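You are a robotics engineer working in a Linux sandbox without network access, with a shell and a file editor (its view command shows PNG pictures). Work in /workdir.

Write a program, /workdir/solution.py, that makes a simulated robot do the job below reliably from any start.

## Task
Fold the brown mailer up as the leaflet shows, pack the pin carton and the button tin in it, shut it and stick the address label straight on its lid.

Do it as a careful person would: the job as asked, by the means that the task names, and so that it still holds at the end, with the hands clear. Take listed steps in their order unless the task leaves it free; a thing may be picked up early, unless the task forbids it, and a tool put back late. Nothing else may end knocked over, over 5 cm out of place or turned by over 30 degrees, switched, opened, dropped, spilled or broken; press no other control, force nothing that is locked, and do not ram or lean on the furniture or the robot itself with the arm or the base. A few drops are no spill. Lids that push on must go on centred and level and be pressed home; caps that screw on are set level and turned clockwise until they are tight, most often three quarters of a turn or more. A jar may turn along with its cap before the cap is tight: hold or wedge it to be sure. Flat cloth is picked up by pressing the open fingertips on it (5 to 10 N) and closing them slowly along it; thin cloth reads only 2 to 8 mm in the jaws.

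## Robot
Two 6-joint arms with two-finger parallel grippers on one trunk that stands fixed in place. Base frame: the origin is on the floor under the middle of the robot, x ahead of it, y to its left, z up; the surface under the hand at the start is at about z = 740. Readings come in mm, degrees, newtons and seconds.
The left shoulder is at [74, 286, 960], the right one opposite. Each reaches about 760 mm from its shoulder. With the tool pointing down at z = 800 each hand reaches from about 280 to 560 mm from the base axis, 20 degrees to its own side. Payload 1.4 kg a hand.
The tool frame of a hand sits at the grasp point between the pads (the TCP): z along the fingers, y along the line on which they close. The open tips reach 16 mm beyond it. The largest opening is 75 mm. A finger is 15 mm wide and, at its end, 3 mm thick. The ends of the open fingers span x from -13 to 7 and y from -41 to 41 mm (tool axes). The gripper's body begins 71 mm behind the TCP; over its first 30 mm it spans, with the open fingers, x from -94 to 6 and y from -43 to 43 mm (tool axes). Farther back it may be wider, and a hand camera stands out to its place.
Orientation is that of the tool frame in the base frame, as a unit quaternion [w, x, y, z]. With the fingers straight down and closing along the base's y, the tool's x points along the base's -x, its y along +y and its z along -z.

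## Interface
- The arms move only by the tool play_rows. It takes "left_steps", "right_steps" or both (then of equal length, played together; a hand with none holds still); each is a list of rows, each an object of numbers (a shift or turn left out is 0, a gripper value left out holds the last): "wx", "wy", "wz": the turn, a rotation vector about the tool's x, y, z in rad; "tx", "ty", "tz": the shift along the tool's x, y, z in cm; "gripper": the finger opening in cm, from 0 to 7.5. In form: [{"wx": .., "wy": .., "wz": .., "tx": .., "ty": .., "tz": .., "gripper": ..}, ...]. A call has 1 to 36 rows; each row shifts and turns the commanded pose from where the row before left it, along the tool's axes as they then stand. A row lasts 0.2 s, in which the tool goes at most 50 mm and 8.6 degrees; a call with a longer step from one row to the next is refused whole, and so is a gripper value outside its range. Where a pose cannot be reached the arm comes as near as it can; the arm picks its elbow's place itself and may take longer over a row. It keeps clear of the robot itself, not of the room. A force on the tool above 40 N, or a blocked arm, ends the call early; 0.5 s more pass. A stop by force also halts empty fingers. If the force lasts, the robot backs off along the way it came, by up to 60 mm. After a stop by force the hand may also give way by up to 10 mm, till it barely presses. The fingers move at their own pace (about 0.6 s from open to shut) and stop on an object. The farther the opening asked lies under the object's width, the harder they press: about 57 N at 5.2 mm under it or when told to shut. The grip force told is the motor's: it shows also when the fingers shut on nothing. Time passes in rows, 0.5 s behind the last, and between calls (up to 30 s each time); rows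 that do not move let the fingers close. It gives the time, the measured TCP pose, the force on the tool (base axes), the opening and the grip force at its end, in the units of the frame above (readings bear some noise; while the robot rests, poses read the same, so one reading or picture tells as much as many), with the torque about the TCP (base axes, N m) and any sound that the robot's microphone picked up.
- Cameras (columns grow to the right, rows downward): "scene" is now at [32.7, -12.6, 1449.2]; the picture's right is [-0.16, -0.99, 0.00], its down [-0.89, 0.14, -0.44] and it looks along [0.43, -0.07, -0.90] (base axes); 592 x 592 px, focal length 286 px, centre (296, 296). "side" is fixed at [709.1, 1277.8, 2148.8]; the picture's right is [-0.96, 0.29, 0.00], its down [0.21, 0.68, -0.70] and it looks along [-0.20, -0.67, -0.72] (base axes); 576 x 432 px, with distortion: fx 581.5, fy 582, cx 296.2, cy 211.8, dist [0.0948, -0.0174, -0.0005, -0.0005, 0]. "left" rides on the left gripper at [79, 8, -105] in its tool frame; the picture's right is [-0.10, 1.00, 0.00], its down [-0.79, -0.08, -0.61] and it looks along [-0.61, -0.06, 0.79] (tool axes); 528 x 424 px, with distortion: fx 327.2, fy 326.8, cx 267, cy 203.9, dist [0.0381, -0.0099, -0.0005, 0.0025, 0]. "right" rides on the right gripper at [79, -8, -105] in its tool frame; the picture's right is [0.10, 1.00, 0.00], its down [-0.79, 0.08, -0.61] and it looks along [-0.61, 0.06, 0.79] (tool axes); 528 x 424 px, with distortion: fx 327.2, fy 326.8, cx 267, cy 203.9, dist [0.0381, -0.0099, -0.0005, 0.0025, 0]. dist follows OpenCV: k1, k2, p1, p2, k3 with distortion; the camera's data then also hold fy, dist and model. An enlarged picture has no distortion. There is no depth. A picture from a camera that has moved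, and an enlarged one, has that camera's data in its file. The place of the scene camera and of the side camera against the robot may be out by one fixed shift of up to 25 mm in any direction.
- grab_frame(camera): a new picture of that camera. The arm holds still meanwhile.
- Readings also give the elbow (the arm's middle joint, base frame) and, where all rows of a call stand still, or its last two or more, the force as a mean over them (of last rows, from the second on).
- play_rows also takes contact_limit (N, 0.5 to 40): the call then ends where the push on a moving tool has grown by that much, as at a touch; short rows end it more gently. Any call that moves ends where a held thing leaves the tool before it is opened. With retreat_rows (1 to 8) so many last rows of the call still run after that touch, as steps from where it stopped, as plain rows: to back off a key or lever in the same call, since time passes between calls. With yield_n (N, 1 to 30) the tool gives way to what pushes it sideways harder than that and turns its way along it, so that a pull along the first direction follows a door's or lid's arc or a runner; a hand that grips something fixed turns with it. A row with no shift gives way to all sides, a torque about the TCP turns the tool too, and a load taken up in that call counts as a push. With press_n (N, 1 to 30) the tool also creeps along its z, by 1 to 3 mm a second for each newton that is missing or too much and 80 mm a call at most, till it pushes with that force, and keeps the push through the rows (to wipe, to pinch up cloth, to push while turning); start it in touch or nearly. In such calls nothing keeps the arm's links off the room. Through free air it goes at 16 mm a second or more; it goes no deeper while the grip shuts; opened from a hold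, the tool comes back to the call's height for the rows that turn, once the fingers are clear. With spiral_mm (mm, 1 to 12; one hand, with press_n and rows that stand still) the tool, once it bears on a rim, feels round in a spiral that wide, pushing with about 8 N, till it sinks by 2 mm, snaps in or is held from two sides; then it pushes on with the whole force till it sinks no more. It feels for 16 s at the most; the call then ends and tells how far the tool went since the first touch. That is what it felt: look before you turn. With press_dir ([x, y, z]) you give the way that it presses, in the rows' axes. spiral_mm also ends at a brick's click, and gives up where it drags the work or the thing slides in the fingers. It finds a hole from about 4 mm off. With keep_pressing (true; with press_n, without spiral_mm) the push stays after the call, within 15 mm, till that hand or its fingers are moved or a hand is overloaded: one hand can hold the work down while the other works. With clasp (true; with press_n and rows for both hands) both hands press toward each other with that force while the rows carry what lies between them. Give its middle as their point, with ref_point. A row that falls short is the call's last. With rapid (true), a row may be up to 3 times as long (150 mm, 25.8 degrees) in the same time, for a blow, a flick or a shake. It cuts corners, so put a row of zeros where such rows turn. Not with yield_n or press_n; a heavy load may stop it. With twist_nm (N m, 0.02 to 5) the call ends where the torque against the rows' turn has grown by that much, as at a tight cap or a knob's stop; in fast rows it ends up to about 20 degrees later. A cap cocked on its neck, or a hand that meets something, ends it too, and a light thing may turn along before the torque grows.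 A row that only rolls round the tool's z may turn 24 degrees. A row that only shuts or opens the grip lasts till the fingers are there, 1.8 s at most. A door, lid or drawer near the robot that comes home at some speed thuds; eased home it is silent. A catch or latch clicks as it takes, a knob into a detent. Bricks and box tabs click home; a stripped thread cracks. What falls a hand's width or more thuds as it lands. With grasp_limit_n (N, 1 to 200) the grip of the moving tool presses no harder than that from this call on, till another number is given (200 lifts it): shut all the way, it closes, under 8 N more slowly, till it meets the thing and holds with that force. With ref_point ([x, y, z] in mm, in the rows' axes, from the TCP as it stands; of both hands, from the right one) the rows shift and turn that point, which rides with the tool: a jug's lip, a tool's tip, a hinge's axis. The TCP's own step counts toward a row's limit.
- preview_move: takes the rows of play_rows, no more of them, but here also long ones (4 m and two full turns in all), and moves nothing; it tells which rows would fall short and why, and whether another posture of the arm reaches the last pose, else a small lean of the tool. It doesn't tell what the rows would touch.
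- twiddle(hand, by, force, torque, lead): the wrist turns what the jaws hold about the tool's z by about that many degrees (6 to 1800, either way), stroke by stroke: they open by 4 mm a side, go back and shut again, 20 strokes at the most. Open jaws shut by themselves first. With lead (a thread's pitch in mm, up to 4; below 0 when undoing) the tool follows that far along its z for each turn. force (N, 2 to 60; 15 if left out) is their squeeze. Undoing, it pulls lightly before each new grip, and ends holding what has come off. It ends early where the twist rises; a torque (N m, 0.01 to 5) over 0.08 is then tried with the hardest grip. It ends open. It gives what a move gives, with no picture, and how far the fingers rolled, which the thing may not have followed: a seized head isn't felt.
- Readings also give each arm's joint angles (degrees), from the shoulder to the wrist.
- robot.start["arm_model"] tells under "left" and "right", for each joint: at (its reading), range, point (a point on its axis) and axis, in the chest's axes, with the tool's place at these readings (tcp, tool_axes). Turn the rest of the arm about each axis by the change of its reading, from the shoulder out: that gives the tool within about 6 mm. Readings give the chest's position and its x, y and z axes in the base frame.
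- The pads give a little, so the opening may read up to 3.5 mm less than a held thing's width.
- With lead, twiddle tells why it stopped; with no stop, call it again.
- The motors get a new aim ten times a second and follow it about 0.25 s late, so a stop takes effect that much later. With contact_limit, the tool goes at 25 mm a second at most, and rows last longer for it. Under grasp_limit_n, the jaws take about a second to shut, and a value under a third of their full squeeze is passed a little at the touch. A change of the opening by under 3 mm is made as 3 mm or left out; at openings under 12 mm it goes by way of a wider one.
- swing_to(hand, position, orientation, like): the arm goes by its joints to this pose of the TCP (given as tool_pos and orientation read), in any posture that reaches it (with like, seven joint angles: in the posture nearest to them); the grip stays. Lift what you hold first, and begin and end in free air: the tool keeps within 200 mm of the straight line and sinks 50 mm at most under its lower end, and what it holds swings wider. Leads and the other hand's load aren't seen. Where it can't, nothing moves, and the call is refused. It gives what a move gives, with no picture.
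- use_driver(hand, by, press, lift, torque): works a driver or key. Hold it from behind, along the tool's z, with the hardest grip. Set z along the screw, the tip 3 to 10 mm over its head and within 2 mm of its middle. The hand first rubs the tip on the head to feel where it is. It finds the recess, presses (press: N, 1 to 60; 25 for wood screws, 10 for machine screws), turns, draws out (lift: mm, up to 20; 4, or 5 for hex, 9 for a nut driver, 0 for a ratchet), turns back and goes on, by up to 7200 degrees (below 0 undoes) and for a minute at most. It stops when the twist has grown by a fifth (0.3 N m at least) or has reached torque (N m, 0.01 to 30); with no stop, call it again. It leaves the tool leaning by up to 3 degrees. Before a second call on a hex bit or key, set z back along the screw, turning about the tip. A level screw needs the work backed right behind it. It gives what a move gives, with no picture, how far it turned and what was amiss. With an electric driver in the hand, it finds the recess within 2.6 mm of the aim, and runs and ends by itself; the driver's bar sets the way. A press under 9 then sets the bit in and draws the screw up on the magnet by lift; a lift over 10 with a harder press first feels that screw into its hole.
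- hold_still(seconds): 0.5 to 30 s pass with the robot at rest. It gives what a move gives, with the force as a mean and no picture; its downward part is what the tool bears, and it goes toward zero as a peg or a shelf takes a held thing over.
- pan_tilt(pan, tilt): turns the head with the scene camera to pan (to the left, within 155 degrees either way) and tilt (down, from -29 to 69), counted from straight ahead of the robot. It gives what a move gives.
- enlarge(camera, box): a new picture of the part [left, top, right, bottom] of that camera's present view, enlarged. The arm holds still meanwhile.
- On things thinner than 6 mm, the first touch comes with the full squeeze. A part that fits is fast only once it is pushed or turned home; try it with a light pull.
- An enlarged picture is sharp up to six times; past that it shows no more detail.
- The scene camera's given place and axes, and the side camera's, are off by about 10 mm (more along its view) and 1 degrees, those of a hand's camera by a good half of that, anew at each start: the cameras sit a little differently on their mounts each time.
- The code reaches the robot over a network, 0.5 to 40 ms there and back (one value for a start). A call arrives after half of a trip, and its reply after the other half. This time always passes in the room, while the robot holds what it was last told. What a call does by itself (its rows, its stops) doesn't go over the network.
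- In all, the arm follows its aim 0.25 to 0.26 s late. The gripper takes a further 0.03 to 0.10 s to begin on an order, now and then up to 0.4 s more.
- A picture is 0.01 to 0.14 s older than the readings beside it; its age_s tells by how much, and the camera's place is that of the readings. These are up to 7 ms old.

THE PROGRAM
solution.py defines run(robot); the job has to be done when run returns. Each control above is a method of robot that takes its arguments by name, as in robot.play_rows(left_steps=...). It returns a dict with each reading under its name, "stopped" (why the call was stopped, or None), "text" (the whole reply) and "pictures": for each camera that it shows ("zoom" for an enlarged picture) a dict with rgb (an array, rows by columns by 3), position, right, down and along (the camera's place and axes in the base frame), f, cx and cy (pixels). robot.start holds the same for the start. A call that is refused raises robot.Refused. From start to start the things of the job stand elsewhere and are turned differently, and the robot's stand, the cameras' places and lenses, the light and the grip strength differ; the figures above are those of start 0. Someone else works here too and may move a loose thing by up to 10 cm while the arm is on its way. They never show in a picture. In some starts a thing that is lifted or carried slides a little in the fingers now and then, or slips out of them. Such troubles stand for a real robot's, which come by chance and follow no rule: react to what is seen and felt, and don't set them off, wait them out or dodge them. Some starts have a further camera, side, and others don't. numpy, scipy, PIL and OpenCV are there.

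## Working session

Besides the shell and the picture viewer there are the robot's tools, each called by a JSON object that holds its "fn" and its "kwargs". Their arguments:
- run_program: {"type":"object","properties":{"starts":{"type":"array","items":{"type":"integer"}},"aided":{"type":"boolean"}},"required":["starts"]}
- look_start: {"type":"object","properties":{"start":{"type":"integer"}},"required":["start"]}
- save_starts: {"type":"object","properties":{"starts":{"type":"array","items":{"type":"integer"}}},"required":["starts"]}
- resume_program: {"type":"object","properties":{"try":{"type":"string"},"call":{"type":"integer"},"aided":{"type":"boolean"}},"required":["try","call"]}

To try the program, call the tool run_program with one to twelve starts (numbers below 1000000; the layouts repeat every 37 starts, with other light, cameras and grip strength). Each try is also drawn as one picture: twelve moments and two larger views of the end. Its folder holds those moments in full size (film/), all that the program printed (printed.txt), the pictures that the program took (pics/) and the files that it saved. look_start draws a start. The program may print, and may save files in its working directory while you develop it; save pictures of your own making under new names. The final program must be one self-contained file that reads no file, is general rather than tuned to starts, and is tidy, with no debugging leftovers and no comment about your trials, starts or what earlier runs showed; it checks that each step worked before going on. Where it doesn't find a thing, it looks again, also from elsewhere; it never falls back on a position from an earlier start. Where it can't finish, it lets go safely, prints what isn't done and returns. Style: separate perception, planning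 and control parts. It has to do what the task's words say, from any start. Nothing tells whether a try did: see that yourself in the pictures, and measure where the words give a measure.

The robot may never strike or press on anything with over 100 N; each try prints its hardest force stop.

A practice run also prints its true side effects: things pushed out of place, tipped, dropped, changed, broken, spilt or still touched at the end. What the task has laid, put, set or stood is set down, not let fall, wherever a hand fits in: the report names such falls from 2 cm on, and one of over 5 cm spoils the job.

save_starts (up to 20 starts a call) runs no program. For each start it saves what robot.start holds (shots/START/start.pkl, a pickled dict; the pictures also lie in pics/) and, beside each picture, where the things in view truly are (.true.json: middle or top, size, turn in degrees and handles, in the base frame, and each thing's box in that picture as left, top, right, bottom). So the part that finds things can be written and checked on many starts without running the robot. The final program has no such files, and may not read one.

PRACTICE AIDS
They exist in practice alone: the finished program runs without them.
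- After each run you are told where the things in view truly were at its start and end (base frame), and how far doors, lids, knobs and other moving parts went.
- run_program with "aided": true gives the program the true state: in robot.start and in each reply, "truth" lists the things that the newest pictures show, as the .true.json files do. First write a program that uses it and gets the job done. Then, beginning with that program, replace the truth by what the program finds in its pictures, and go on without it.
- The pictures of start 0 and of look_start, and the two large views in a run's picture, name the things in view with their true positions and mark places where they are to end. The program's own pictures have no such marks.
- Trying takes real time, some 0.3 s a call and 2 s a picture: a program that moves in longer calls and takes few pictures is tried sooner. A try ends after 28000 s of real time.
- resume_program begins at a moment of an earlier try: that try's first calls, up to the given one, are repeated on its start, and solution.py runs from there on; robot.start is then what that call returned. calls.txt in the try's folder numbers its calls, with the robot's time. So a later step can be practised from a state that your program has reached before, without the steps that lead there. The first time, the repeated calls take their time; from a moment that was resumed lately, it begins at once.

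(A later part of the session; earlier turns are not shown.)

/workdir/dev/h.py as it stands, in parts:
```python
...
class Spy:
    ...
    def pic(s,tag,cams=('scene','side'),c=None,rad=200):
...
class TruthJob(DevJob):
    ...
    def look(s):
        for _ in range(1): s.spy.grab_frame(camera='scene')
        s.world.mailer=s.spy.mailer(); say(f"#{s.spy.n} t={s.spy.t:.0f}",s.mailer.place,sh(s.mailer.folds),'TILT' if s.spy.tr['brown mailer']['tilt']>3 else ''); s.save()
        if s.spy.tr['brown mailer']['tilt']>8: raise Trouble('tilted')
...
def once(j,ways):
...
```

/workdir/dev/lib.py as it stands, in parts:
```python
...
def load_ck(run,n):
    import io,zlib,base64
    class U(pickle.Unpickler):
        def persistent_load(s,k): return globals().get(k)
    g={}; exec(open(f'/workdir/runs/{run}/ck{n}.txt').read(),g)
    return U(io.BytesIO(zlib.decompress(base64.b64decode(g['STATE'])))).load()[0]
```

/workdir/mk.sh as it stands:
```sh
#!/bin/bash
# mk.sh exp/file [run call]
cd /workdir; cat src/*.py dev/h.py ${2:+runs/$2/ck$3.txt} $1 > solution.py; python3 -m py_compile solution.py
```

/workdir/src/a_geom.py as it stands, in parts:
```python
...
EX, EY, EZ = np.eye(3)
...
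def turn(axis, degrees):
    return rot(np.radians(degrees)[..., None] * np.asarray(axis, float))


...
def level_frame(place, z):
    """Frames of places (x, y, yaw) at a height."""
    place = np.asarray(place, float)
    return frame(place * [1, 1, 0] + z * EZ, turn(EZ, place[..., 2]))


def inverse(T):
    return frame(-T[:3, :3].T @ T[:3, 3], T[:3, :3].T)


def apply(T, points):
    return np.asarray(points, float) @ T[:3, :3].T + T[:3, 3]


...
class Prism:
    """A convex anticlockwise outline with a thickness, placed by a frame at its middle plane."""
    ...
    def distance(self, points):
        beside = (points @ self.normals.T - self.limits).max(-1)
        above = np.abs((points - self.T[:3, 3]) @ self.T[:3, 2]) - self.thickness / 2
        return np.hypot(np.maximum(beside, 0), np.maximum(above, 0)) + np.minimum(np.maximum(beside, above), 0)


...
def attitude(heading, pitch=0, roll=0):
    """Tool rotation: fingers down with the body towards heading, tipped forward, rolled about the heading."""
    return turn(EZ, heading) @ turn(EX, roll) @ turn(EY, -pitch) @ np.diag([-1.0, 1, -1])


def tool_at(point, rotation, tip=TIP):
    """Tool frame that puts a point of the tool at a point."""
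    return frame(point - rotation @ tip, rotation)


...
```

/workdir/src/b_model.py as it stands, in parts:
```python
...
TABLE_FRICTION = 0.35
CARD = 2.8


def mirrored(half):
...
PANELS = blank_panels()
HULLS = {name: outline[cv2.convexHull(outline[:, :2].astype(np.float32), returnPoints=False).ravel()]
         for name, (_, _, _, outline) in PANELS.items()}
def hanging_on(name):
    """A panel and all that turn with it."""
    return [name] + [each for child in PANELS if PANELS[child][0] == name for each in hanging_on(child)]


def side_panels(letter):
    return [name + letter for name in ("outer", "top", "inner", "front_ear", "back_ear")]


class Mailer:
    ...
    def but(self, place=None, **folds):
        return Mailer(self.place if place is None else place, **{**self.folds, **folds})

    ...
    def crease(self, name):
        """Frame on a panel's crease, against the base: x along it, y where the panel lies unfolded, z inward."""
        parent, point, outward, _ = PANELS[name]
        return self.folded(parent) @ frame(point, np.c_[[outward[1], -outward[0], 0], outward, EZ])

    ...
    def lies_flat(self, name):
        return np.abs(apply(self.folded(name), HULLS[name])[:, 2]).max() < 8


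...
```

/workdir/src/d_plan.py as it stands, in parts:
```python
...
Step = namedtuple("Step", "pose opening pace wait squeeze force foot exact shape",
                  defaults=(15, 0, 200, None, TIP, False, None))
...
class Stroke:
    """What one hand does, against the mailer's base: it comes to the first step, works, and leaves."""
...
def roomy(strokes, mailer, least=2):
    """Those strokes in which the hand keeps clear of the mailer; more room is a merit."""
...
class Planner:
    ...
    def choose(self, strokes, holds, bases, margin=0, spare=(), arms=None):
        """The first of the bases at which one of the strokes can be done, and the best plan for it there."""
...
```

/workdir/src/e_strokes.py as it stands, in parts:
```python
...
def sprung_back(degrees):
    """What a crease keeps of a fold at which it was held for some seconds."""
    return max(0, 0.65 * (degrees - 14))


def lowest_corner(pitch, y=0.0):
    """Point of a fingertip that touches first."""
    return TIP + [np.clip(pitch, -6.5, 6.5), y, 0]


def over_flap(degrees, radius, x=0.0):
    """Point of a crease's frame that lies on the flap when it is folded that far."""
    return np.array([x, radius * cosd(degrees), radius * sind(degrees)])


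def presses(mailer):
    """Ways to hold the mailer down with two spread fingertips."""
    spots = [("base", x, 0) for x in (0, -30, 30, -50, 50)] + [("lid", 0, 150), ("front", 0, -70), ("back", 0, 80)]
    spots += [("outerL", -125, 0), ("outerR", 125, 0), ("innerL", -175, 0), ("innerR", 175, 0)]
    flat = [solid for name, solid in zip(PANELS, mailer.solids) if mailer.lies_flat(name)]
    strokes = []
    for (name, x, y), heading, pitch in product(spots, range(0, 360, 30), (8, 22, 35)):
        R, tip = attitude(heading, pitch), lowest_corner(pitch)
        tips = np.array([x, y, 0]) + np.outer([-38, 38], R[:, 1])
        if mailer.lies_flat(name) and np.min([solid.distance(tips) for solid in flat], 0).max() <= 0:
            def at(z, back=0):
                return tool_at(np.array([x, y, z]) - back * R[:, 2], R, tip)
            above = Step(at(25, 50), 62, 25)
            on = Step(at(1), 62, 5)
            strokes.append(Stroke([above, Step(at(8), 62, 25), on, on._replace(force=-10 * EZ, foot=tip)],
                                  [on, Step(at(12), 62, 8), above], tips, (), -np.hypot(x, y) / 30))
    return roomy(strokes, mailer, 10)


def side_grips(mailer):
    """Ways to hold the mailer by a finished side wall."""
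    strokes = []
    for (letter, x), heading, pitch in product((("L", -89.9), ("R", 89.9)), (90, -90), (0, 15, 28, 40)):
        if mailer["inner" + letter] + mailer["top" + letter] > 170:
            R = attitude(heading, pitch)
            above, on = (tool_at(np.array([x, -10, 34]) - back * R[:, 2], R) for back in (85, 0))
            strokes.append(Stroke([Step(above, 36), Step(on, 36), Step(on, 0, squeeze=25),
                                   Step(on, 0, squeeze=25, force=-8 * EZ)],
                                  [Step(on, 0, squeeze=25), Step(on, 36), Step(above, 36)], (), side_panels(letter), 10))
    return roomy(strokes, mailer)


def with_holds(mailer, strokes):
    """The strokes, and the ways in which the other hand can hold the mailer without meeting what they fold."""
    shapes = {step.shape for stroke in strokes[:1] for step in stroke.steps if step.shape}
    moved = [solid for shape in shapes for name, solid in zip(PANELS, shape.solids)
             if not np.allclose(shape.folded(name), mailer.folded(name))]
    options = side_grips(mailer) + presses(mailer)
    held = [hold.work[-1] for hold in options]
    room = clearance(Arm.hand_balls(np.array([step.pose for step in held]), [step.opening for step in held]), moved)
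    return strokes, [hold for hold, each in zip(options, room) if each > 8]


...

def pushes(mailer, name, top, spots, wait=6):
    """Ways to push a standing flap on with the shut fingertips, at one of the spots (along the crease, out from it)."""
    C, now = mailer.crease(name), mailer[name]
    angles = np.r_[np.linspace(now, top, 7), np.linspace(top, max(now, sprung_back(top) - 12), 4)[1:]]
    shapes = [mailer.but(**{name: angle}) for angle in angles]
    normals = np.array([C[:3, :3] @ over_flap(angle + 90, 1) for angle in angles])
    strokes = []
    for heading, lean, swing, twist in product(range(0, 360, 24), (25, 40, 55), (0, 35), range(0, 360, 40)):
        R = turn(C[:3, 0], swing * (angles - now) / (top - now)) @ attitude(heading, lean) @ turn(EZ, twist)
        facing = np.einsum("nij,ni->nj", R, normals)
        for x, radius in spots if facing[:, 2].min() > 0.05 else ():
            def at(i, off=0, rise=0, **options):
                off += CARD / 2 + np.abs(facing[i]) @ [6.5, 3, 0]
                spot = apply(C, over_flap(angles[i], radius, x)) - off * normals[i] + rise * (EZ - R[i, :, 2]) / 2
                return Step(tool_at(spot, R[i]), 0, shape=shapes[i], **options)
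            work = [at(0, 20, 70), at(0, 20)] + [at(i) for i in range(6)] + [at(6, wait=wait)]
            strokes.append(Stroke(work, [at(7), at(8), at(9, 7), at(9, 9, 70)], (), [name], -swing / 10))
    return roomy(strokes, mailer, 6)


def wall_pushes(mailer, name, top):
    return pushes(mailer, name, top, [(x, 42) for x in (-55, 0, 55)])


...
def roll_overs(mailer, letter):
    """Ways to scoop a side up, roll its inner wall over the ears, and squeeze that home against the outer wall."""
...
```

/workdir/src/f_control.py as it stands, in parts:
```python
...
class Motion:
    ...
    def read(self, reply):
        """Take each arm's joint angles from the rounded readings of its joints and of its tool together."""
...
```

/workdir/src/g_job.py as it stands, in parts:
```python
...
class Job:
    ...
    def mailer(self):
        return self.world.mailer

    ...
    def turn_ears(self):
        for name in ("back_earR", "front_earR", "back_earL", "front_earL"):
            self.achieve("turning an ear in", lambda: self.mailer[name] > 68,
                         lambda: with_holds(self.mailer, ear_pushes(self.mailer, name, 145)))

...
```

{"fn": "resume_program", "kwargs": {"try": "051_start28", "call": 129, "aided": true}}

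```text
start 28: the program ran to its end; ended at 446 s after 22 calls; force stops 0; side effects: none; picture: runs/052_start28/film.png
truly, at the start (base frame, mm): brown mailer middle [403.0, -1.0, 741.0], turned -98.0 degrees; pin carton middle [676.0, 223.0, 748.0], turned -140.0 degrees; brown mailer inside top [406.0, -2.0, 743.0], turned -98.0 degrees; button tin middle [388.0, 336.0, 748.0], turned 18.0 degrees; address label middle [608.0, -337.0, 815.0], turned -78.0 degrees; brown mailer right front ear middle [307.0, -103.0, 741.0], turned to -0.0 degrees (shut 90.0, open 0.0); brown mailer left front ear middle [337.0, 122.0, 741.0], turned to -0.0 degrees (shut 90.0, open 0.0); brown mailer right outer wall middle [386.0, -123.0, 741.0], turned to -0.0 degrees (shut 90.0, open 0.0); brown mailer left wall top middle [423.0, 152.0, 741.0], turned to 0.0 degrees (shut 90.0, open 0.0); brown mailer left inner wall middle [427.0, 184.0, 741.0], turned to 0.0 degrees (shut 90.0, open 0.0); brown mailer left outer wall middle [419.0, 120.0, 741.0], turned to -0.0 degrees (shut 90.0, open 0.0); brown mailer right wall top middle [382.0, -155.0, 741.0], turned to 0.0 degrees (shut 90.0, open 0.0); brown mailer front wall middle [321.0, 10.0, 741.0], turned to -0.0 degrees (shut 90.0, open 0.0); brown mailer right inner wall middle [378.0, -186.0, 741.0], turned to 0.0 degrees (shut 90.0, open 0.0); brown mailer right back ear middle [468.0, -125.0, 741.0], turned to 0.0 degrees (shut 90.0, open 0.0); brown mailer left back ear middle [498.0, 101.0, 741.0], turned to 0.0 degrees (shut 90.0, open 0.0)
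truly, at the end (base frame, mm): brown mailer middle [497.0, -15.0, 741.0], turned -116.0 degrees; pin carton middle [676.0, 223.0, 748.0], turned -140.0 degrees; brown mailer inside top [500.0, -16.0, 743.0], turned -116.0 degrees; button tin middle [388.0, 336.0, 748.0], turned 18.0 degrees; address label middle [608.0, -337.0, 815.0], turned -78.0 degrees; brown mailer right inner wall middle [414.0, -182.0, 742.0], turned to 0.1 degrees (shut 90.0, open 0.0); brown mailer right wall top middle [428.0, -153.0, 742.0], turned to -0.1 degrees (shut 90.0, open 0.0); brown mailer right outer wall middle [442.0, -124.0, 742.0], turned to 0.0 degrees (shut 90.0, open 0.0); brown mailer right back ear middle [501.0, -143.0, 768.0], turned to -1.1 degrees (shut 90.0, open 0.0); brown mailer right lid wing middle [522.0, -142.0, 850.0], turned to -0.6 degrees (shut 90.0, open 0.0); brown mailer right front ear middle [381.0, -84.0, 761.0], turned to 1.1 degrees (shut 90.0, open 0.0); brown mailer lid middle [567.0, -49.0, 849.0], turned to 0.5 degrees (shut 90.0, open 0.0); brown mailer back wall middle [551.0, -41.0, 770.0], turned to 76.9 degrees (shut 90.0, open 0.0); brown mailer front wall middle [430.0, 18.0, 762.0], turned to 45.0 degrees (shut 90.0, open 0.0); brown mailer tuck flap middle [582.0, -57.0, 925.0], turned to -0.0 degrees (shut 90.0, open 0.0); label feeder middle [648.0, -329.0, 777.0], turned -78.0 degrees
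truly, parts that move: brown mailer right front ear turns from 90 (shut) to 0 (open) degrees: -0 at the start, -0 to 1.1 on the way, 1.1 at the end; brown mailer left front ear turns from 90 (shut) to 0 (open) degrees: -0 at the start, -0 to -0 on the way, -0 at the end; brown mailer right outer wall turns from 90 (shut) to 0 (open) degrees: -0 at the start, -0 to 0.8 on the way, 0 at the end; brown mailer left wall top turns from 90 (shut) to 0 (open) degrees: 0 at the start, 0 to 1.1 on the way, 1.1 at the end; brown mailer left inner wall turns from 90 (shut) to 0 (open) degrees: 0 at the start, 0 to 0 on the way, 0 at the end; brown mailer left outer wall turns from 90 (shut) to 0 (open) degrees: -0 at the start, -0 to 0.4 on the way, 0.1 at the end; brown mailer right wall top turns from 90 (shut) to 0 (open) degrees: 0 at the start, -0.1 to 3 on the way, -0.1 at the end; brown mailer front wall turns from 90 (shut) to 0 (open) degrees: -0 at the start, -0 to 77.8 on the way, 45 at the end
  do left z=[ 0.3  0.8 -0.6] at=[ -13. -144.   71.] n=13 hold [175.  -0.  18.] cpu=1
    131 r tip=[170.  -2.  10.] e=[-0.  1. -1.] F=[ 0. -3.  0.] w=62/0 B=[0. 0.],0,0 
    132 r tip=[169.  -2.   4.] e=[-1.  1.  1.] F=[ 3. -3.  4.] w=62/0 B=[0. 0.],0,0 
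    133 r tip=[171.  -2.   3.] e=[-6.  4.  5.] F=[ 0. -1. 12.] w=62/0 B=[0. 0.],0,0 
    135 l tip=[   3. -103.    8.] e=[3. 1. 1.] F=[-1. -2.  3.] w=0/39 B=[0. 0.],0,0 
    136 l tip=[  3. -92.  22.] e=[ 3. -1. -0.] F=[-1. -2. -3.] w=0/38 B=[0. 0.],0,0 
    137 l tip=[  2. -82.  30.] e=[ 2. -3. -4.] F=[ 1. -0. -4.] w=0/39 B=[0. 0.],0,0 front=54
    138 l tip=[  1. -71.  35.] e=[ 1. -5. -6.] F=[ 0. -2. -5.] w=0/39 B=[1. 2.],0,0 front=70
    139 l tip=[  2. -65.  36.] e=[ 0. -6. -6.] F=[-2. -6.  2.] w=0/39 B=[ 1. 13.],-3,0 front=78
    140 l tip=[  3. -70.  29.] e=[-0. -8. -7.] F=[-1. -6.  2.] w=0/38 B=[ 5. 30.],-8,0 front=70
    141 l tip=[  5. -67.  21.] e=[ 1. -6. -5.] F=[-1. -5.  4.] w=0/38 B=[ 8. 40.],-11,0 
    142 l tip=[  5. -65.  13.] e=[ 1. -3. -2.] F=[-0. -5.  4.] w=0/38 B=[11. 47.],-13,0 front=72
    143 l tip=[  6. -74.  25.] e=[ 0. -3. -5.] F=[ 0.  3. -6.] w=0/39 B=[11. 47.],-13,3 front=64 tR=3
    144 l tip=[  9. -88.  37.] e=[ 1. -2. -2.] F=[-0.  2. -5.] w=0/39 B=[11. 47.],-13,2 front=55
    145 l tip=[  16. -114.   42.] e=[ 0. -0. -0.] F=[-0.  2. -3.] w=0/38 B=[11. 47.],-13,0 front=45
    146 l tip=[  16. -143.   98.] e=[3. 1. 1.] F=[ 2.  4. -4.] w=0/38 B=[11. 47.],-13,0 
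    148 r tip=[165.  -9.   4.] e=[-1.  4.  1.] F=[-1.  3.  2.] w=62/0 B=[11. 47.],-13,0 
    149 r tip=[167. -13.  13.] e=[ 1. -0. -2.] F=[ 1.  1. -3.] w=62/0 B=[11. 47.],-13,0 
    150 r tip=[180.  -1.  73.] e=[ 0. -1. -1.] F=[-1. -1. -2.] w=62/0 B=[11. 47.],-13,0 
#151 t=446 [ 497.  -15. -116.] front=45 back=77 iL=43 
real 52 cpu 1
```

```bash
cd /workdir && python3 - <<'E'
s=open('src/e_strokes.py').read()
a=s.index('def presses'); b=s.index('def side_grips')
s=s[:a]+'''def presses(mailer, force=10):
    """Ways to hold the mailer down with two spread fingertips."""
    spots = [(x, 0) for x in (0, -45, 45, -125, 125, -170, 170, -198, 198)] + [(0, 150), (0, -70), (0, 80)]
    flat = [Prism(np.eye(4), HULLS[name], CARD) for name in PANELS if mailer.lies_flat(name)]
    strokes = []
    for (x, y), heading, pitch in product(spots, range(0, 360, 30), (8, 22, 35)):
        R, tip = attitude(heading, pitch), lowest_corner(pitch)
        tips = np.array([x, y, 0]) + np.outer([-42, 42], R[:, 1])
        if np.min([solid.distance(tips) for solid in flat], 0).max() <= 0:
            def at(z, back=0):
                return tool_at(np.array([x, y, z]) - back * R[:, 2], R, tip)
            above, on = Step(at(25, 50), 70, 25), Step(at(1), 70, 5)
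            strokes.append(Stroke([above, Step(at(8), 70, 25), on, on._replace(force=-force * EZ, foot=tip)],
                                  [on, Step(at(12), 70, 8), above], tips, (), -np.hypot(x, y) / 30))
    return roomy(strokes, mailer, 10)


'''+s[b:]
s=s.replace("side_grips(mailer) + presses(mailer)\n","side_grips(mailer) + presses(mailer, 22)\n")
s=s.replace('''    return strokes, [hold for hold, each in zip(options, room) if each > 8]''','''    holds = [hold for hold, each in zip(options, room) if each > 8]
    return strokes if holds else [], holds''')
s=s.replace('''    strokes = []
    for heading, lean, swing, twist in''','''    rests = [max(now, sprung_back(angle)) for angle in np.maximum.accumulate(angles)]
    torques = CREASE_SPRING * crease_length(name) * np.maximum(angles - rests, 0)
    strokes = []
    for heading, lean, swing, twist in''')
s=s.replace("return Step(tool_at(spot, R[i]), 0, shape=shapes[i], **options)","return Step(tool_at(spot, R[i]), 0, force=normals[i] * torques[i] / radius, shape=shapes[i], **options)")
s=s.replace("[(x, 42) for x in (-55, 0, 55)]","[(x, 44) for x in (-50, 50)]")
s=s.replace("return max(0, 0.65 * (degrees - 14))","return max(0, 0.62 * (degrees - 14))")
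open('src/e_strokes.py','w').write(s)
s=open('src/b_model.py').read()
s=s.replace("CARD = 2.8\n","CARD = 2.8\nCREASE_SPRING = 0.0115  # N mm for each degree and each mm of a crease's length\n")
s=s.replace('''def side_panels''','''def crease_length(name):
    _, _, outward, outline = PANELS[name]
    return np.ptp(outline @ np.cross(outward, EZ))


def side_panels''')
open('src/b_model.py','w').write(s)
E
cat > exp/t8.py <<'E'
JOB=TruthJob
def main(j,spy):
    global VERBOSE
    j.look()
    VERBOSE=True
    once(j,lambda:with_holds(j.mailer,wall_pushes(j.mailer,'back',168))); spy.pic('b')
    VERBOSE=False
    for i in range(2): spy.hold_still(seconds=15); j.look()
    once(j,lambda:with_holds(j.mailer,wall_pushes(j.mailer,'front',168))); spy.pic('f')
E
./mk.sh exp/t8.py 047_start28 99
```

```text
(no output)
```

{"fn": "resume_program", "kwargs": {"try": "047_start28", "call": 99, "aided": true}}

```text
start 28: the program ran to its end; ended at 426 s after 53 calls; force stops 0; side effects: none; picture: runs/053_start28/film.png
truly, at the start (base frame, mm): brown mailer middle [403.0, -1.0, 741.0], turned -98.0 degrees; pin carton middle [676.0, 223.0, 748.0], turned -140.0 degrees; brown mailer inside top [406.0, -2.0, 743.0], turned -98.0 degrees; button tin middle [388.0, 336.0, 748.0], turned 18.0 degrees; address label middle [608.0, -337.0, 815.0], turned -78.0 degrees; brown mailer right front ear middle [307.0, -103.0, 741.0], turned to -0.0 degrees (shut 90.0, open 0.0); brown mailer left front ear middle [337.0, 122.0, 741.0], turned to -0.0 degrees (shut 90.0, open 0.0); brown mailer right outer wall middle [386.0, -123.0, 741.0], turned to -0.0 degrees (shut 90.0, open 0.0); brown mailer left wall top middle [423.0, 152.0, 741.0], turned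 to 0.0 degrees (shut 90.0, open 0.0); brown mailer left inner wall middle [427.0, 184.0, 741.0], turned to 0.0 degrees (shut 90.0, open 0.0); brown mailer left outer wall middle [419.0, 120.0, 741.0], turned to -0.0 degrees (shut 90.0, open 0.0); brown mailer right wall top middle [382.0, -155.0, 741.0], turned to 0.0 degrees (shut 90.0, open 0.0); brown mailer front wall middle [321.0, 10.0, 741.0], turned to -0.0 degrees (shut 90.0, open 0.0); brown mailer right inner wall middle [378.0, -186.0, 741.0], turned to 0.0 degrees (shut 90.0, open 0.0); brown mailer right back ear middle [468.0, -125.0, 741.0], turned to 0.0 degrees (shut 90.0, open 0.0); brown mailer left back ear middle [498.0, 101.0, 741.0], turned to 0.0 degrees (shut 90.0, open 0.0)
truly, at the end (base frame, mm): brown mailer middle [530.0, 0.0, 741.0], turned 160.0 degrees; pin carton middle [676.0, 223.0, 748.0], turned -140.0 degrees; brown mailer inside top [529.0, -4.0, 743.0], turned 160.0 degrees; button tin middle [388.0, 336.0, 748.0], turned 18.0 degrees; address label middle [608.0, -337.0, 815.0], turned -78.0 degrees; brown mailer right front ear middle [449.0, 109.0, 761.0], turned to 1.1 degrees (shut 90.0, open 0.0); brown mailer front wall middle [556.0, 71.0, 761.0], turned to 42.6 degrees (shut 90.0, open 0.0); brown mailer right outer wall middle [415.0, 42.0, 742.0], turned to 0.5 degrees (shut 90.0, open 0.0); brown mailer right wall top middle [384.0, 53.0, 742.0], turned to 1.2 degrees (shut 90.0, open 0.0); brown mailer right inner wall middle [355.0, 64.0, 743.0], turned to -0.0 degrees (shut 90.0, open 0.0); brown mailer right back ear middle [402.0, -19.0, 768.0], turned to -0.4 degrees (shut 90.0, open 0.0); brown mailer right lid wing middle [404.0, -44.0, 848.0], turned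 to -0.3 degrees (shut 90.0, open 0.0); brown mailer back wall middle [509.0, -58.0, 770.0], turned to 74.0 degrees (shut 90.0, open 0.0); brown mailer left front ear middle [662.0, 31.0, 760.0], turned to -0.0 degrees (shut 90.0, open 0.0); brown mailer lid middle [501.0, -79.0, 848.0], turned to 0.5 degrees (shut 90.0, open 0.0); brown mailer left outer wall middle [645.0, -42.0, 742.0], turned to 0.2 degrees (shut 90.0, open 0.0)
truly, parts that move: brown mailer right front ear turns from 90 (shut) to 0 (open) degrees: -0 at the start, -0 to 1.1 on the way, 1.1 at the end; brown mailer left front ear turns from 90 (shut) to 0 (open) degrees: -0 at the start, -0 to -0 on the way, -0 at the end; brown mailer right outer wall turns from 90 (shut) to 0 (open) degrees: -0 at the start, -0 to 0.8 on the way, 0.5 at the end; brown mailer left wall top turns from 90 (shut) to 0 (open) degrees: 0 at the start, 0 to 0 on the way, 0 at the end; brown mailer left inner wall turns from 90 (shut) to 0 (open) degrees: 0 at the start, 0 to 0 on the way, 0 at the end; brown mailer left outer wall turns from 90 (shut) to 0 (open) degrees: -0 at the start, -0 to 0.2 on the way, 0.2 at the end; brown mailer right wall top turns from 90 (shut) to 0 (open) degrees: 0 at the start, 0 to 1.3 on the way, 1.2 at the end; brown mailer front wall turns from 90 (shut) to 0 (open) degrees: -0 at the start, -0 to 59.3 on the way, 42.6 at the end
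[-30.  18.],-38,0 front=46
    124 l tip=[ 53. -79.  22.] e=[-1. -0. -0.] F=[-0.  1.  2.] w=2/55 B=[-30.  18.],-38,0 front=42
    125 l tip=[ 55. -79.  20.] e=[ 1. -0. -3.] F=[-4.  1.  0.] w=26/0 B=[-30.  18.],-38,0 
    126 l tip=[  54. -131.   67.] e=[ 0.  1. -2.] F=[-2.  0. -3.] w=30/0 B=[-30.  18.],-38,0 
#127 t=378 [549.  -1. 180.] front=42 back=76 iL=43 
  do left z=[-0.4  0.7 -0.6] at=[  91. -134.   76.] n=22  cpu=34
    131 l tip=[ 54. -76.  24.] e=[-1. -0.  0.] F=[-1. -1.  1.] w=24/0 B=[0. 0.],0,0 
    132 l tip=[ 54. -78.  22.] e=[0. 1. 0.] F=[-1.  0.  3.] w=2/55 B=[1. 1.],0,0 
    133 l tip=[ 55. -77.  22.] e=[-0.  0. -0.] F=[ 1. -0. -3.] w=2/55 B=[0. 0.],0,0 front=43
    134 l tip=[ 54. -76.  23.] e=[-1.  0. -0.] F=[ 1. -0. -2.] w=2/55 B=[0. 0.],0,0 front=46
    135 l tip=[ 56. -74.  24.] e=[-0.  1. -0.] F=[-0. -0. -2.] w=2/55 B=[-1. -0.],0,0 front=48
    136 l tip=[ 55. -73.  24.] e=[-1.  1. -0.] F=[ 0. -0. -2.] w=2/56 B=[-1. -0.],0,0 front=50
    137 l tip=[ 55. -72.  25.] e=[-1.  1. -1.] F=[-1. -1. -2.] w=2/55 B=[-1. -0.],0,0 front=53
    138 l tip=[ 55. -71.  27.] e=[-2.  1.  0.] F=[ 2. -1. -2.] w=2/55 B=[-2. -0.],0,1 front=54
    139 l tip=[ 55. -70.  26.] e=[-2.  2. -1.] F=[-0. -1. -2.] w=2/55 B=[-2.  1.],0,0 front=57
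    140 l tip=[ 55. -70.  27.] e=[-1.  2. -1.] F=[ 1. -0. -1.] w=2/55 B=[-2.  1.],1,0 front=59
    141 l tip=[ 55. -68.  28.] e=[-2.  2. -1.] F=[-1. -0. -2.] w=2/55 B=[-2. -0.],0,0 
    142 l tip=[ 55. -70.  28.] e=[-2.  1. -1.] F=[-4.  2. -1.] w=2/55 B=[12.  0.],-2,0 
    143 l tip=[ 54. -70.  32.] e=[-2.  2.  2.] F=[4. 1. 2.] w=2/56 B=[17.  1.],-9,2 front=57
    144 l tip=[ 54. -72.  31.] e=[-3.  2.  2.] F=[-2.  0.  1.] w=2/55 B=[17.  2.],-19,2 
    145 l tip=[ 54. -72.  31.] e=[-2.  2.  2.] F=[-3.  1.  1.] w=2/55 B=[17.  2.],-19,2 
    146 l tip=[ 55. -72.  29.] e=[-2.  1.  2.] F=[1. 1. 3.] w=2/55 B=[18.  0.],-20,2 front=54
    147 l tip=[ 55. -74.  26.] e=[-1.  0. -0.] F=[6. 1. 3.] w=2/55 B=[18. -1.],-20,1 front=51
    148 l tip=[ 54. -77.  24.] e=[-1. -0. -1.] F=[6. 1. 2.] w=2/55 B=[19. -1.],-20,0 front=47
    149 l tip=[ 54. -78.  22.] e=[-1. -0. -1.] F=[2. 2. 2.] w=2/55 B=[19. -1.],-20,0 front=43
    150 l tip=[ 53. -78.  22.] e=[-2.  0. -0.] F=[3. 1. 1.] w=26/0 B=[19. -1.],-20,0 
    151 l tip=[  88. -124.   61.] e=[ 3.  2. -4.] F=[-0.  0. -3.] w=30/0 B=[19. -1.],-20,0 
#152 t=426 [530.   0. 160.] front=43 back=74 iL=43 
the table for " + what)
<run_path>.Trouble: there is no room on the table for x

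real 174 cpu 38
```

```bash
cd /workdir && cat >> dev/lib.py <<'E'
def placemap(P,S,H=(),xs=(380,440,500,560),ys=(-80,0,80),step=20,margin=0):
    th=P.world.things; P.world.things={}; e=P.world.edge; P.world.edge=np.array([1,0,-320.])
    print('     yaw ',' '.join(f'{y:4d}' for y in range(-180,180,step)))
    for x in xs:
        for y in ys:
            out=[]
            for yaw in range(-180,180,step):
                p=P.choose(S,H,level_frame([[x,y,yaw]],741.4),margin)[1]
                out.append('   '+(p.arm.hand[0] if p else '.'))
            print(f'{x:4d} {y:4d}',' '.join(out))
    P.world.things=th; P.world.edge=e
E
cat > /tmp/a.py <<'E'
exec(open('/workdir/dev/lib.py').read())
d=load_ck('047_start28',99); P=d['planner']; W=d['world']; m=W.mailer=W.mailer.but(innerL=0)
S,H=with_holds(m,wall_pushes(m,'back',168)); print(len(S),[(h.poses[2][:3,3],h.poses[2][:3,2]) for h in H])
placemap(P,S,H)
E
time python3 /tmp/a.py
```

```text
38 [(array([-173.9,    0. ,   17.8]), array([ 0.6,  0. , -0.8])), (array([173.9,  -0. ,  17.8]), array([-0.6,  0. , -0.8])), (array([-198. ,    0. ,   18.3]), array([ 0.4,  0. , -0.9])), (array([-201.9,    0. ,   17.8]), array([ 0.6,  0. , -0.8])), (array([198. ,   0. ,  18.3]), array([-0.4,  0. , -0.9])), (array([201.9,  -0. ,  17.8]), array([-0.6,  0. , -0.8]))]
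     yaw  -180 -160 -140 -120 -100  -80  -60  -40  -20    0   20   40   60   80  100  120  140  160
 380  -80    .    .    .    .    .    .    .    .    .    .    .    .    r    .    .    .    .    .
 380    0    .    .    .    .    .    .    .    .    .    .    .    .    r    .    .    l    .    .
 380   80    .    .    .    .    .    .    .    .    .    .    .    .    .    .    .    l    .    .
 440  -80    .    .    .    .    .    .    .    .    .    .    .    .    .    l    l    .    .    .
 440    0    .    .    .    .    .    .    .    .    .    .    .    .    .    r    l    l    .    .
 440   80    .    .    .    .    .    .    .    .    .    .    .    .    .    l    l    .    .    .
 500  -80    .    .    .    .    .    .    .    .    .    .    .    l    l    r    l    r    r    .
 500    0    .    .    .    .    .    .    .    .    .    .    .    l    l    r    l    r    r    .
 500   80    .    .    .    .    .    .    .    .    .    .    .    l    l    r    l    r    r    .
 560  -80    r    .    .    .    .    .    .    .    l    l    l    l    l    l    r    r    r    r
 560    0    r    .    .    .    .    .    .    .    l    l    l    l    l    l    r    r    r    r
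 560   80    r    .    .    .    .    .    .    .    .    l    l    l    l    l    r    r    r    r
real	0m12.758s
user	0m12.799s
sys	0m0.084s
```

```bash
cd /workdir && python3 - <<'E'
s=open('src/e_strokes.py').read()
a=s.index('def pushes')
s=s[:a]+'''def lid_sweeps(mailer, top):
    """Ways to take the upright lid by a wing and to lay the back wall down on the base with it."""
    kept = sprung_back(top)
    course = [(max(mailer["back"], 88), 14), (102, 14), (116, 6), (132, -3), (150, -12), (top, -22),
              (150, -12), (125, -5), (kept + 10, -2), (kept, -2)]
    shapes = [mailer.but(back=back, lid=lid) for back, lid in course]
    strokes = []
    for x, heading, pitch in product((-112, 112), (0, 180), (0, 20, 40, 55)):
        def at(shape, opening, back=0, press=0, **options):
            C, R = shape.crease("lid"), turn(EX, shape["lid"] - 90) @ attitude(heading, pitch)
            pose = C @ tool_at(over_flap(shape["lid"], 62, x) - back * R[:, 2], R)
            foot = apply(inverse(pose) @ C, np.sign(x) * 82 * EX)
            return Step(pose, opening, force=-press * EZ, foot=foot, shape=shape, **options)
        work = [at(mailer, 40, 60), at(mailer, 40, exact=True), at(mailer, 0, wait=0.2)]
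        work += [at(shape, 0, press=3) for shape in shapes[:5]] + [at(shapes[5], 0, press=3, wait=8)]
        leave = [at(shape, 0, press=press) for shape, press in zip(shapes[6:], (2, 1, 0, 0))]
        leave += [at(shapes[-1], 40, wait=0.2), at(shapes[-1], 40, 60)]
        strokes.append(Stroke(work, leave, (), hanging_on("lid")))
    return roomy(strokes, mailer)


'''+s[a:]
open('src/e_strokes.py','w').write(s)
E
cat > /tmp/a.py <<'E'
exec(open('/workdir/dev/lib.py').read())
d=load_ck('047_start28',99); P=d['planner']; W=d['world']; m=W.mailer
S=lid_sweeps(m,170); print(len(S),[(h.poses[2][:3,3],h.poses[2][:3,2]) for h in S])
placemap(P,S)
E
time python3 /tmp/a.py
```

```text
8 [(array([-117.5,   76.6,  133.1]), array([ 0.3, -0.1, -0.9])), (array([-122.3,   76.1,  130.4]), array([ 0.6, -0.1, -0.8])), (array([-125.1,   75.6,  127.3]), array([ 0.8, -0.1, -0.6])), (array([-112. ,   76.7,  134.1]), array([ 0. , -0.2, -1. ])), (array([112. ,  76.7, 134.1]), array([ 0. , -0.2, -1. ])), (array([117.5,  76.6, 133.1]), array([-0.3, -0.1, -0.9])), (array([122.3,  76.1, 130.4]), array([-0.6, -0.1, -0.8])), (array([125.1,  75.6, 127.3]), array([-0.8, -0.1, -0.6]))]
     yaw  -180 -160 -140 -120 -100  -80  -60  -40  -20    0   20   40   60   80  100  120  140  160
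 380  -80    .    .    .    .    .    .    .    .    .    .    r    r    r    .    l    l    l    l
 380    0    .    .    .    .    .    .    .    .    .    .    r    r    r    .    .    l    l    l
 380   80    .    .    .    .    .    .    .    .    .    .    r    r    r    r    .    l    l    l
 440  -80    .    .    .    .    .    .    l    .    .    r    r    r    r    .    .    l    l    l
 440    0    .    .    .    .    .    .    l    .    .    r    r    r    r    .    .    l    l    l
 440   80    l    .    .    .    .    .    l    .    .    .    r    r    r    .    .    l    l    l
 500  -80    r    r    r    r    .    l    l    l    l    r    r    r    r    .    .    l    l    l
 500    0    l    r    r    r    .    .    l    l    l    r    r    r    r    .    .    l    l    l
 500   80    l    r    r    r    .    .    l    l    l    l    r    r    r    .    .    l    l    l
 560  -80    r    r    r    r    .    .    l    l    l    r    r    r    .    .    .    l    l    l
 560    0    l    r    r    r    .    .    l    l    l    r    r    r    .    .    .    .    l    l
 560   80    l    r    r    r    .    .    l    l    l    l    r    r    r    .    .    .    l    l
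real	0m1.708s
user	0m1.782s
sys	0m0.060s
```

```bash
cd /workdir && cat > exp/t8.py <<'E'
JOB=TruthJob
def main(j,spy):
    global VERBOSE
    j.look()
    VERBOSE=True
    once(j,lambda:(lid_sweeps(j.mailer,168),())); spy.pic('b')
    VERBOSE=False
    for i in range(2): spy.hold_still(seconds=15); j.look()
    once(j,lambda:with_holds(j.mailer,wall_pushes(j.mailer,'front',170))); spy.pic('f')
E
./mk.sh exp/t8.py 047_start28 99
```

```text
(no output)
```

{"fn": "resume_program", "kwargs": {"try": "047_start28", "call": 99, "aided": true}}

```text
start 28: the program ran to its end; ended at 416 s after 40 calls; force stops 0; side effects: none; picture: runs/054_start28/film.png
truly, at the start (base frame, mm): brown mailer middle [403.0, -1.0, 741.0], turned -98.0 degrees; pin carton middle [676.0, 223.0, 748.0], turned -140.0 degrees; brown mailer inside top [406.0, -2.0, 743.0], turned -98.0 degrees; button tin middle [388.0, 336.0, 748.0], turned 18.0 degrees; address label middle [608.0, -337.0, 815.0], turned -78.0 degrees; brown mailer right front ear middle [307.0, -103.0, 741.0], turned to -0.0 degrees (shut 90.0, open 0.0); brown mailer left front ear middle [337.0, 122.0, 741.0], turned to -0.0 degrees (shut 90.0, open 0.0); brown mailer right outer wall middle [386.0, -123.0, 741.0], turned to -0.0 degrees (shut 90.0, open 0.0); brown mailer left wall top middle [423.0, 152.0, 741.0], turned to 0.0 degrees (shut 90.0, open 0.0); brown mailer left inner wall middle [427.0, 184.0, 741.0], turned to 0.0 degrees (shut 90.0, open 0.0); brown mailer left outer wall middle [419.0, 120.0, 741.0], turned to -0.0 degrees (shut 90.0, open 0.0); brown mailer right wall top middle [382.0, -155.0, 741.0], turned to 0.0 degrees (shut 90.0, open 0.0); brown mailer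 front wall middle [321.0, 10.0, 741.0], turned to -0.0 degrees (shut 90.0, open 0.0); brown mailer right inner wall middle [378.0, -186.0, 741.0], turned to 0.0 degrees (shut 90.0, open 0.0); brown mailer right back ear middle [468.0, -125.0, 741.0], turned to 0.0 degrees (shut 90.0, open 0.0); brown mailer left back ear middle [498.0, 101.0, 741.0], turned to 0.0 degrees (shut 90.0, open 0.0)
truly, at the end (base frame, mm): brown mailer middle [524.0, -20.0, 742.0], turned -148.0 degrees; pin carton middle [676.0, 223.0, 748.0], turned -140.0 degrees; brown mailer inside top [526.0, -23.0, 743.0], turned -148.0 degrees; button tin middle [388.0, 336.0, 748.0], turned 18.0 degrees; address label middle [608.0, -337.0, 815.0], turned -78.0 degrees; brown mailer right inner wall middle [366.0, -119.0, 741.0], turned to 0.0 degrees (shut 90.0, open 0.0); brown mailer right wall top middle [393.0, -102.0, 742.0], turned to -0.0 degrees (shut 90.0, open 0.0); brown mailer right outer wall middle [421.0, -85.0, 742.0], turned to 0.0 degrees (shut 90.0, open 0.0); brown mailer right front ear middle [398.0, -32.0, 769.0], turned to -0.9 degrees (shut 90.0, open 0.0); brown mailer right back ear middle [459.0, -130.0, 769.0], turned to -4.3 degrees (shut 90.0, open 0.0); brown mailer right lid wing middle [472.0, -130.0, 852.0], turned to -0.3 degrees (shut 90.0, open 0.0); brown mailer lid middle [559.0, -75.0, 851.0], turned to 1.3 degrees (shut 90.0, open 0.0); brown mailer back wall middle [555.0, -68.0, 770.0], turned to 83.4 degrees (shut 90.0, open 0.0); brown mailer front wall middle [494.0, 29.0, 770.0], turned to 83.8 degrees (shut 90.0, open 0.0); brown mailer tuck flap middle [563.0, -81.0, 929.0], turned to -0.0 degrees (shut 90.0, open 0.0); brown mailer left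 lid wing middle [647.0, -20.0, 852.0], turned to 0.0 degrees (shut 90.0, open 0.0)
truly, parts that move: brown mailer right front ear turns from 90 (shut) to 0 (open) degrees: -0 at the start, -13.4 to 1.1 on the way, -0.9 at the end; brown mailer left front ear turns from 90 (shut) to 0 (open) degrees: -0 at the start, -13.4 to -0 on the way, -0.9 at the end; brown mailer right outer wall turns from 90 (shut) to 0 (open) degrees: -0 at the start, -0 to 0.8 on the way, 0 at the end; brown mailer left wall top turns from 90 (shut) to 0 (open) degrees: 0 at the start, 0 to 0 on the way, 0 at the end; brown mailer left inner wall turns from 90 (shut) to 0 (open) degrees: 0 at the start, 0 to 0 on the way, 0 at the end; brown mailer left outer wall turns from 90 (shut) to 0 (open) degrees: -0 at the start, -0 to 0.1 on the way, 0 at the end; brown mailer right wall top turns from 90 (shut) to 0 (open) degrees: 0 at the start, -0.1 to 1.3 on the way, -0 at the end; brown mailer front wall turns from 90 (shut) to 0 (open) degrees: -0 at the start, -0 to 142.8 on the way, 83.8 at the end
#100 t=0 [ 514.   -5. -142.] front=41 back=80 iL=43 
  do right z=[-0.6 -0.1 -0.8] at=[161.  83. 176.] n=15  cpu=0
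    105 r tip=[111.  75. 119.] e=[-1.  1.  0.] F=[ 0. -1. -2.] w=40/0 B=[0. 0.],0,0 
    106 r tip=[112.  75. 119.] e=[-0.  1.  0.] F=[-5.  2.  1.] w=2/55 B=[0. 0.],0,0 
    107 r tip=[113.  42. 117.] e=[-9. -2.  8.] F=[ 1. -1.  1.] w=2/55 B=[ 1. -1.],-1,0 wR=-2 lid=5 back=95
    108 r tip=[112.  12. 110.] e=[-9. -1.  7.] F=[ 2. -2.  7.] w=2/55 B=[ 2. -1.],0,0 back=110
    109 r tip=[111.  -5. 103.] e=[-8.  1.  8.] F=[1. 1. 4.] w=2/55 B=[ 2. -1.],0,0 lid=2 back=119
    110 r tip=[111. -22.  92.] e=[-5.  3. 10.] F=[-2.  1.  4.] w=2/55 B=[ 3. -2.],0,0 back=129
    111 r tip=[110. -36.  76.] e=[-4.  7. 15.] F=[ 3. -0.  7.] w=2/55 B=[ 2. -3.],0,0 beR=-3 lid=2 back=138
    113 r tip=[110. -47.  61.] e=[-4.  9. 24.] F=[2. 1. 8.] w=2/55 B=[ 1. -2.],0,0 wR=4 beR=-16 lid=6 back=144
    114 r tip=[110. -40.  75.] e=[-2.  4. 11.] F=[-4. -2.  0.] w=2/56 B=[ 2. -3.],1,0 beR=-11 back=140
    115 r tip=[110.  -7. 103.] e=[-3.  3.  5.] F=[-1.  0.  0.] w=2/55 B=[ 2. -2.],0,0 beR=-4 back=120
    116 r tip=[111.  29. 117.] e=[-1.  2.  1.] F=[-5.  1.  0.] w=2/55 B=[ 0. -3.],0,0 back=102
    117 r tip=[111.  50. 122.] e=[-1.  1.  2.] F=[ 4. -2.  0.] w=2/55 B=[ 1. -4.],0,1 back=91
    118 r tip=[111.  50. 121.] e=[ 0. -0.  1.] F=[ 2. -1.  0.] w=40/0 B=[ 1. -6.],0,0 back=85
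    119 r tip=[149.  47. 166.] e=[-1. -1.  1.] F=[-4.  0.  0.] w=40/0 B=[ 1. -6.],0,0 
#120 t=345 [ 510.   -1. -142.] front=41 back=85 beR=-4 iL=43 
#126 t=360 [ 510.   -1. -142.] front=41 back=85 beR=-4 iL=43 
#128 t=376 [ 510.   -1. -142.] front=41 back=85 beR=-4 iL=43 
  do left z=[ 0.3  0.8 -0.6] at=[  37. -145.   73.] n=13 hold [202.  -0.  18.] cpu=2
#137 t=416 [ 524.  -20. -148.] front=84 back=83 beR=-4 iL=43 beL=-4 
real 109 cpu 2
```

```bash
cd /workdir && cat > exp/t8.py <<'E'
JOB=TruthJob
def main(j,spy):
    global VERBOSE
    j.look()
    j.turn_ears()
    VERBOSE=True
    once(j,lambda:with_holds(j.mailer,roll_overs(j.mailer,'L'))); spy.pic('f')
E
./mk.sh exp/t8.py 054_start28 137
```

```text
(no output)
```

{"fn": "resume_program", "kwargs": {"try": "054_start28", "call": 137, "aided": true}}

```text
start 28: the program ran to its end; ended at 499 s after 25 calls; force stops 0; side effects: pc box is still touched; picture: runs/055_start28/film.png
truly, at the start (base frame, mm): brown mailer middle [403.0, -1.0, 741.0], turned -98.0 degrees; pin carton middle [676.0, 223.0, 748.0], turned -140.0 degrees; brown mailer inside top [406.0, -2.0, 743.0], turned -98.0 degrees; button tin middle [388.0, 336.0, 748.0], turned 18.0 degrees; address label middle [608.0, -337.0, 815.0], turned -78.0 degrees; brown mailer right front ear middle [307.0, -103.0, 741.0], turned to -0.0 degrees (shut 90.0, open 0.0); brown mailer left front ear middle [337.0, 122.0, 741.0], turned to -0.0 degrees (shut 90.0, open 0.0); brown mailer right outer wall middle [386.0, -123.0, 741.0], turned to -0.0 degrees (shut 90.0, open 0.0); brown mailer left wall top middle [423.0, 152.0, 741.0], turned to 0.0 degrees (shut 90.0, open 0.0); brown mailer left inner wall middle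 [427.0, 184.0, 741.0], turned to 0.0 degrees (shut 90.0, open 0.0); brown mailer left outer wall middle [419.0, 120.0, 741.0], turned to -0.0 degrees (shut 90.0, open 0.0); brown mailer right wall top middle [382.0, -155.0, 741.0], turned to 0.0 degrees (shut 90.0, open 0.0); brown mailer front wall middle [321.0, 10.0, 741.0], turned to -0.0 degrees (shut 90.0, open 0.0); brown mailer right inner wall middle [378.0, -186.0, 741.0], turned to 0.0 degrees (shut 90.0, open 0.0); brown mailer right back ear middle [468.0, -125.0, 741.0], turned to 0.0 degrees (shut 90.0, open 0.0); brown mailer left back ear middle [498.0, 101.0, 741.0], turned to 0.0 degrees (shut 90.0, open 0.0)
truly, at the end (base frame, mm): brown mailer middle [509.0, -19.0, 741.0], turned -159.0 degrees; pin carton middle [676.0, 223.0, 748.0], turned -140.0 degrees; brown mailer inside top [511.0, -22.0, 743.0], turned -159.0 degrees; button tin middle [388.0, 336.0, 748.0], turned 18.0 degrees; address label middle [608.0, -337.0, 815.0], turned -78.0 degrees; brown mailer front wall middle [489.0, 35.0, 770.0], turned to 83.7 degrees (shut 90.0, open 0.0); brown mailer left outer wall middle [624.0, 25.0, 742.0], turned to 0.0 degrees (shut 90.0, open 0.0); brown mailer back wall middle [531.0, -76.0, 770.0], turned to 76.3 degrees (shut 90.0, open 0.0); brown mailer left front ear middle [595.0, 75.0, 769.0], turned to -0.9 degrees (shut 90.0, open 0.0); brown mailer right front ear middle [383.0, -5.0, 769.0], turned to -0.9 degrees (shut 90.0, open 0.0); brown mailer left back ear middle [637.0, -37.0, 768.0], turned to -4.3 degrees (shut 90.0, open 0.0); brown mailer left wall top middle [654.0, 36.0, 742.0], turned to 1.1 degrees (shut 90.0, open 0.0); brown mailer right wall top middle [364.0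, -73.0, 742.0], turned to -0.0 degrees (shut 90.0, open 0.0); brown mailer right outer wall middle [394.0, -62.0, 742.0], turned to 0.0 degrees (shut 90.0, open 0.0); brown mailer right back ear middle [436.0, -87.0, 774.0], turned to 83.1 degrees (shut 90.0, open 0.0); brown mailer right inner wall middle [334.0, -84.0, 742.0], turned to 0.0 degrees (shut 90.0, open 0.0)
truly, parts that move: brown mailer right front ear turns from 90 (shut) to 0 (open) degrees: -0 at the start, -13.4 to 1.1 on the way, -0.9 at the end; brown mailer left front ear turns from 90 (shut) to 0 (open) degrees: -0 at the start, -13.4 to -0 on the way, -0.9 at the end; brown mailer right outer wall turns from 90 (shut) to 0 (open) degrees: -0 at the start, -0 to 0.8 on the way, 0 at the end; brown mailer left wall top turns from 90 (shut) to 0 (open) degrees: 0 at the start, 0 to 1.1 on the way, 1.1 at the end; brown mailer left inner wall turns from 90 (shut) to 0 (open) degrees: 0 at the start, 0 to 42.8 on the way, 42.8 at the end; brown mailer left outer wall turns from 90 (shut) to 0 (open) degrees: -0 at the start, -0 to 0.1 on the way, 0 at the end; brown mailer right wall top turns from 90 (shut) to 0 (open) degrees: 0 at the start, -0.1 to 1.3 on the way, -0 at the end; brown mailer front wall turns from 90 (shut) to 0 (open) degrees: -0 at the start, -0 to 142.8 on the way, 83.7 at the end
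#138 t=0 [ 524.  -20. -148.] front=84 back=83 beR=-4 iL=43 beL=-4 
  do left z=[-0.4  0.1 -0.9] at=[ 91. -64. 110.] n=20  cpu=3
#148 t=443 [ 509.  -18. -159.] front=84 back=83 beR=-4 iL=43 beL=-4 
  do right z=[-0.7 -0.5 -0.6] at=[158. 111.  77.] n=13 hold [-45.  -4.  18.] cpu=4
#157 t=486 [ 509.  -19. -159.] front=84 back=76 beR=83 iL=43 beL=-4 
  do right z=[-0.5  0.4 -0.8] at=[ 153. -103.   88.] n=13 hold [-45.  -4.  18.] cpu=6
   ! 160 ['right hand out of reach, approached as far as the arm can: row 17 (row 17: the arm would meet the other arm; short by 35.0 mm and 3.0 degrees)']
   ! 161 ['right hand out of reach, approached as far as the arm can: row 1 (row 1: the arm would meet the other arm; short by 4.0 mm and 1.0 degrees)']
   ! 162 ['right hand out of reach, approached as far as the arm can: row 1 (row 1: the arm would meet the other arm; short by 5.0 mm and 1.0 degrees)']
(f"the {arm.hand} arm is blocked")
<run_path>.Trouble: the right arm is blocked

real 80 cpu 6
```

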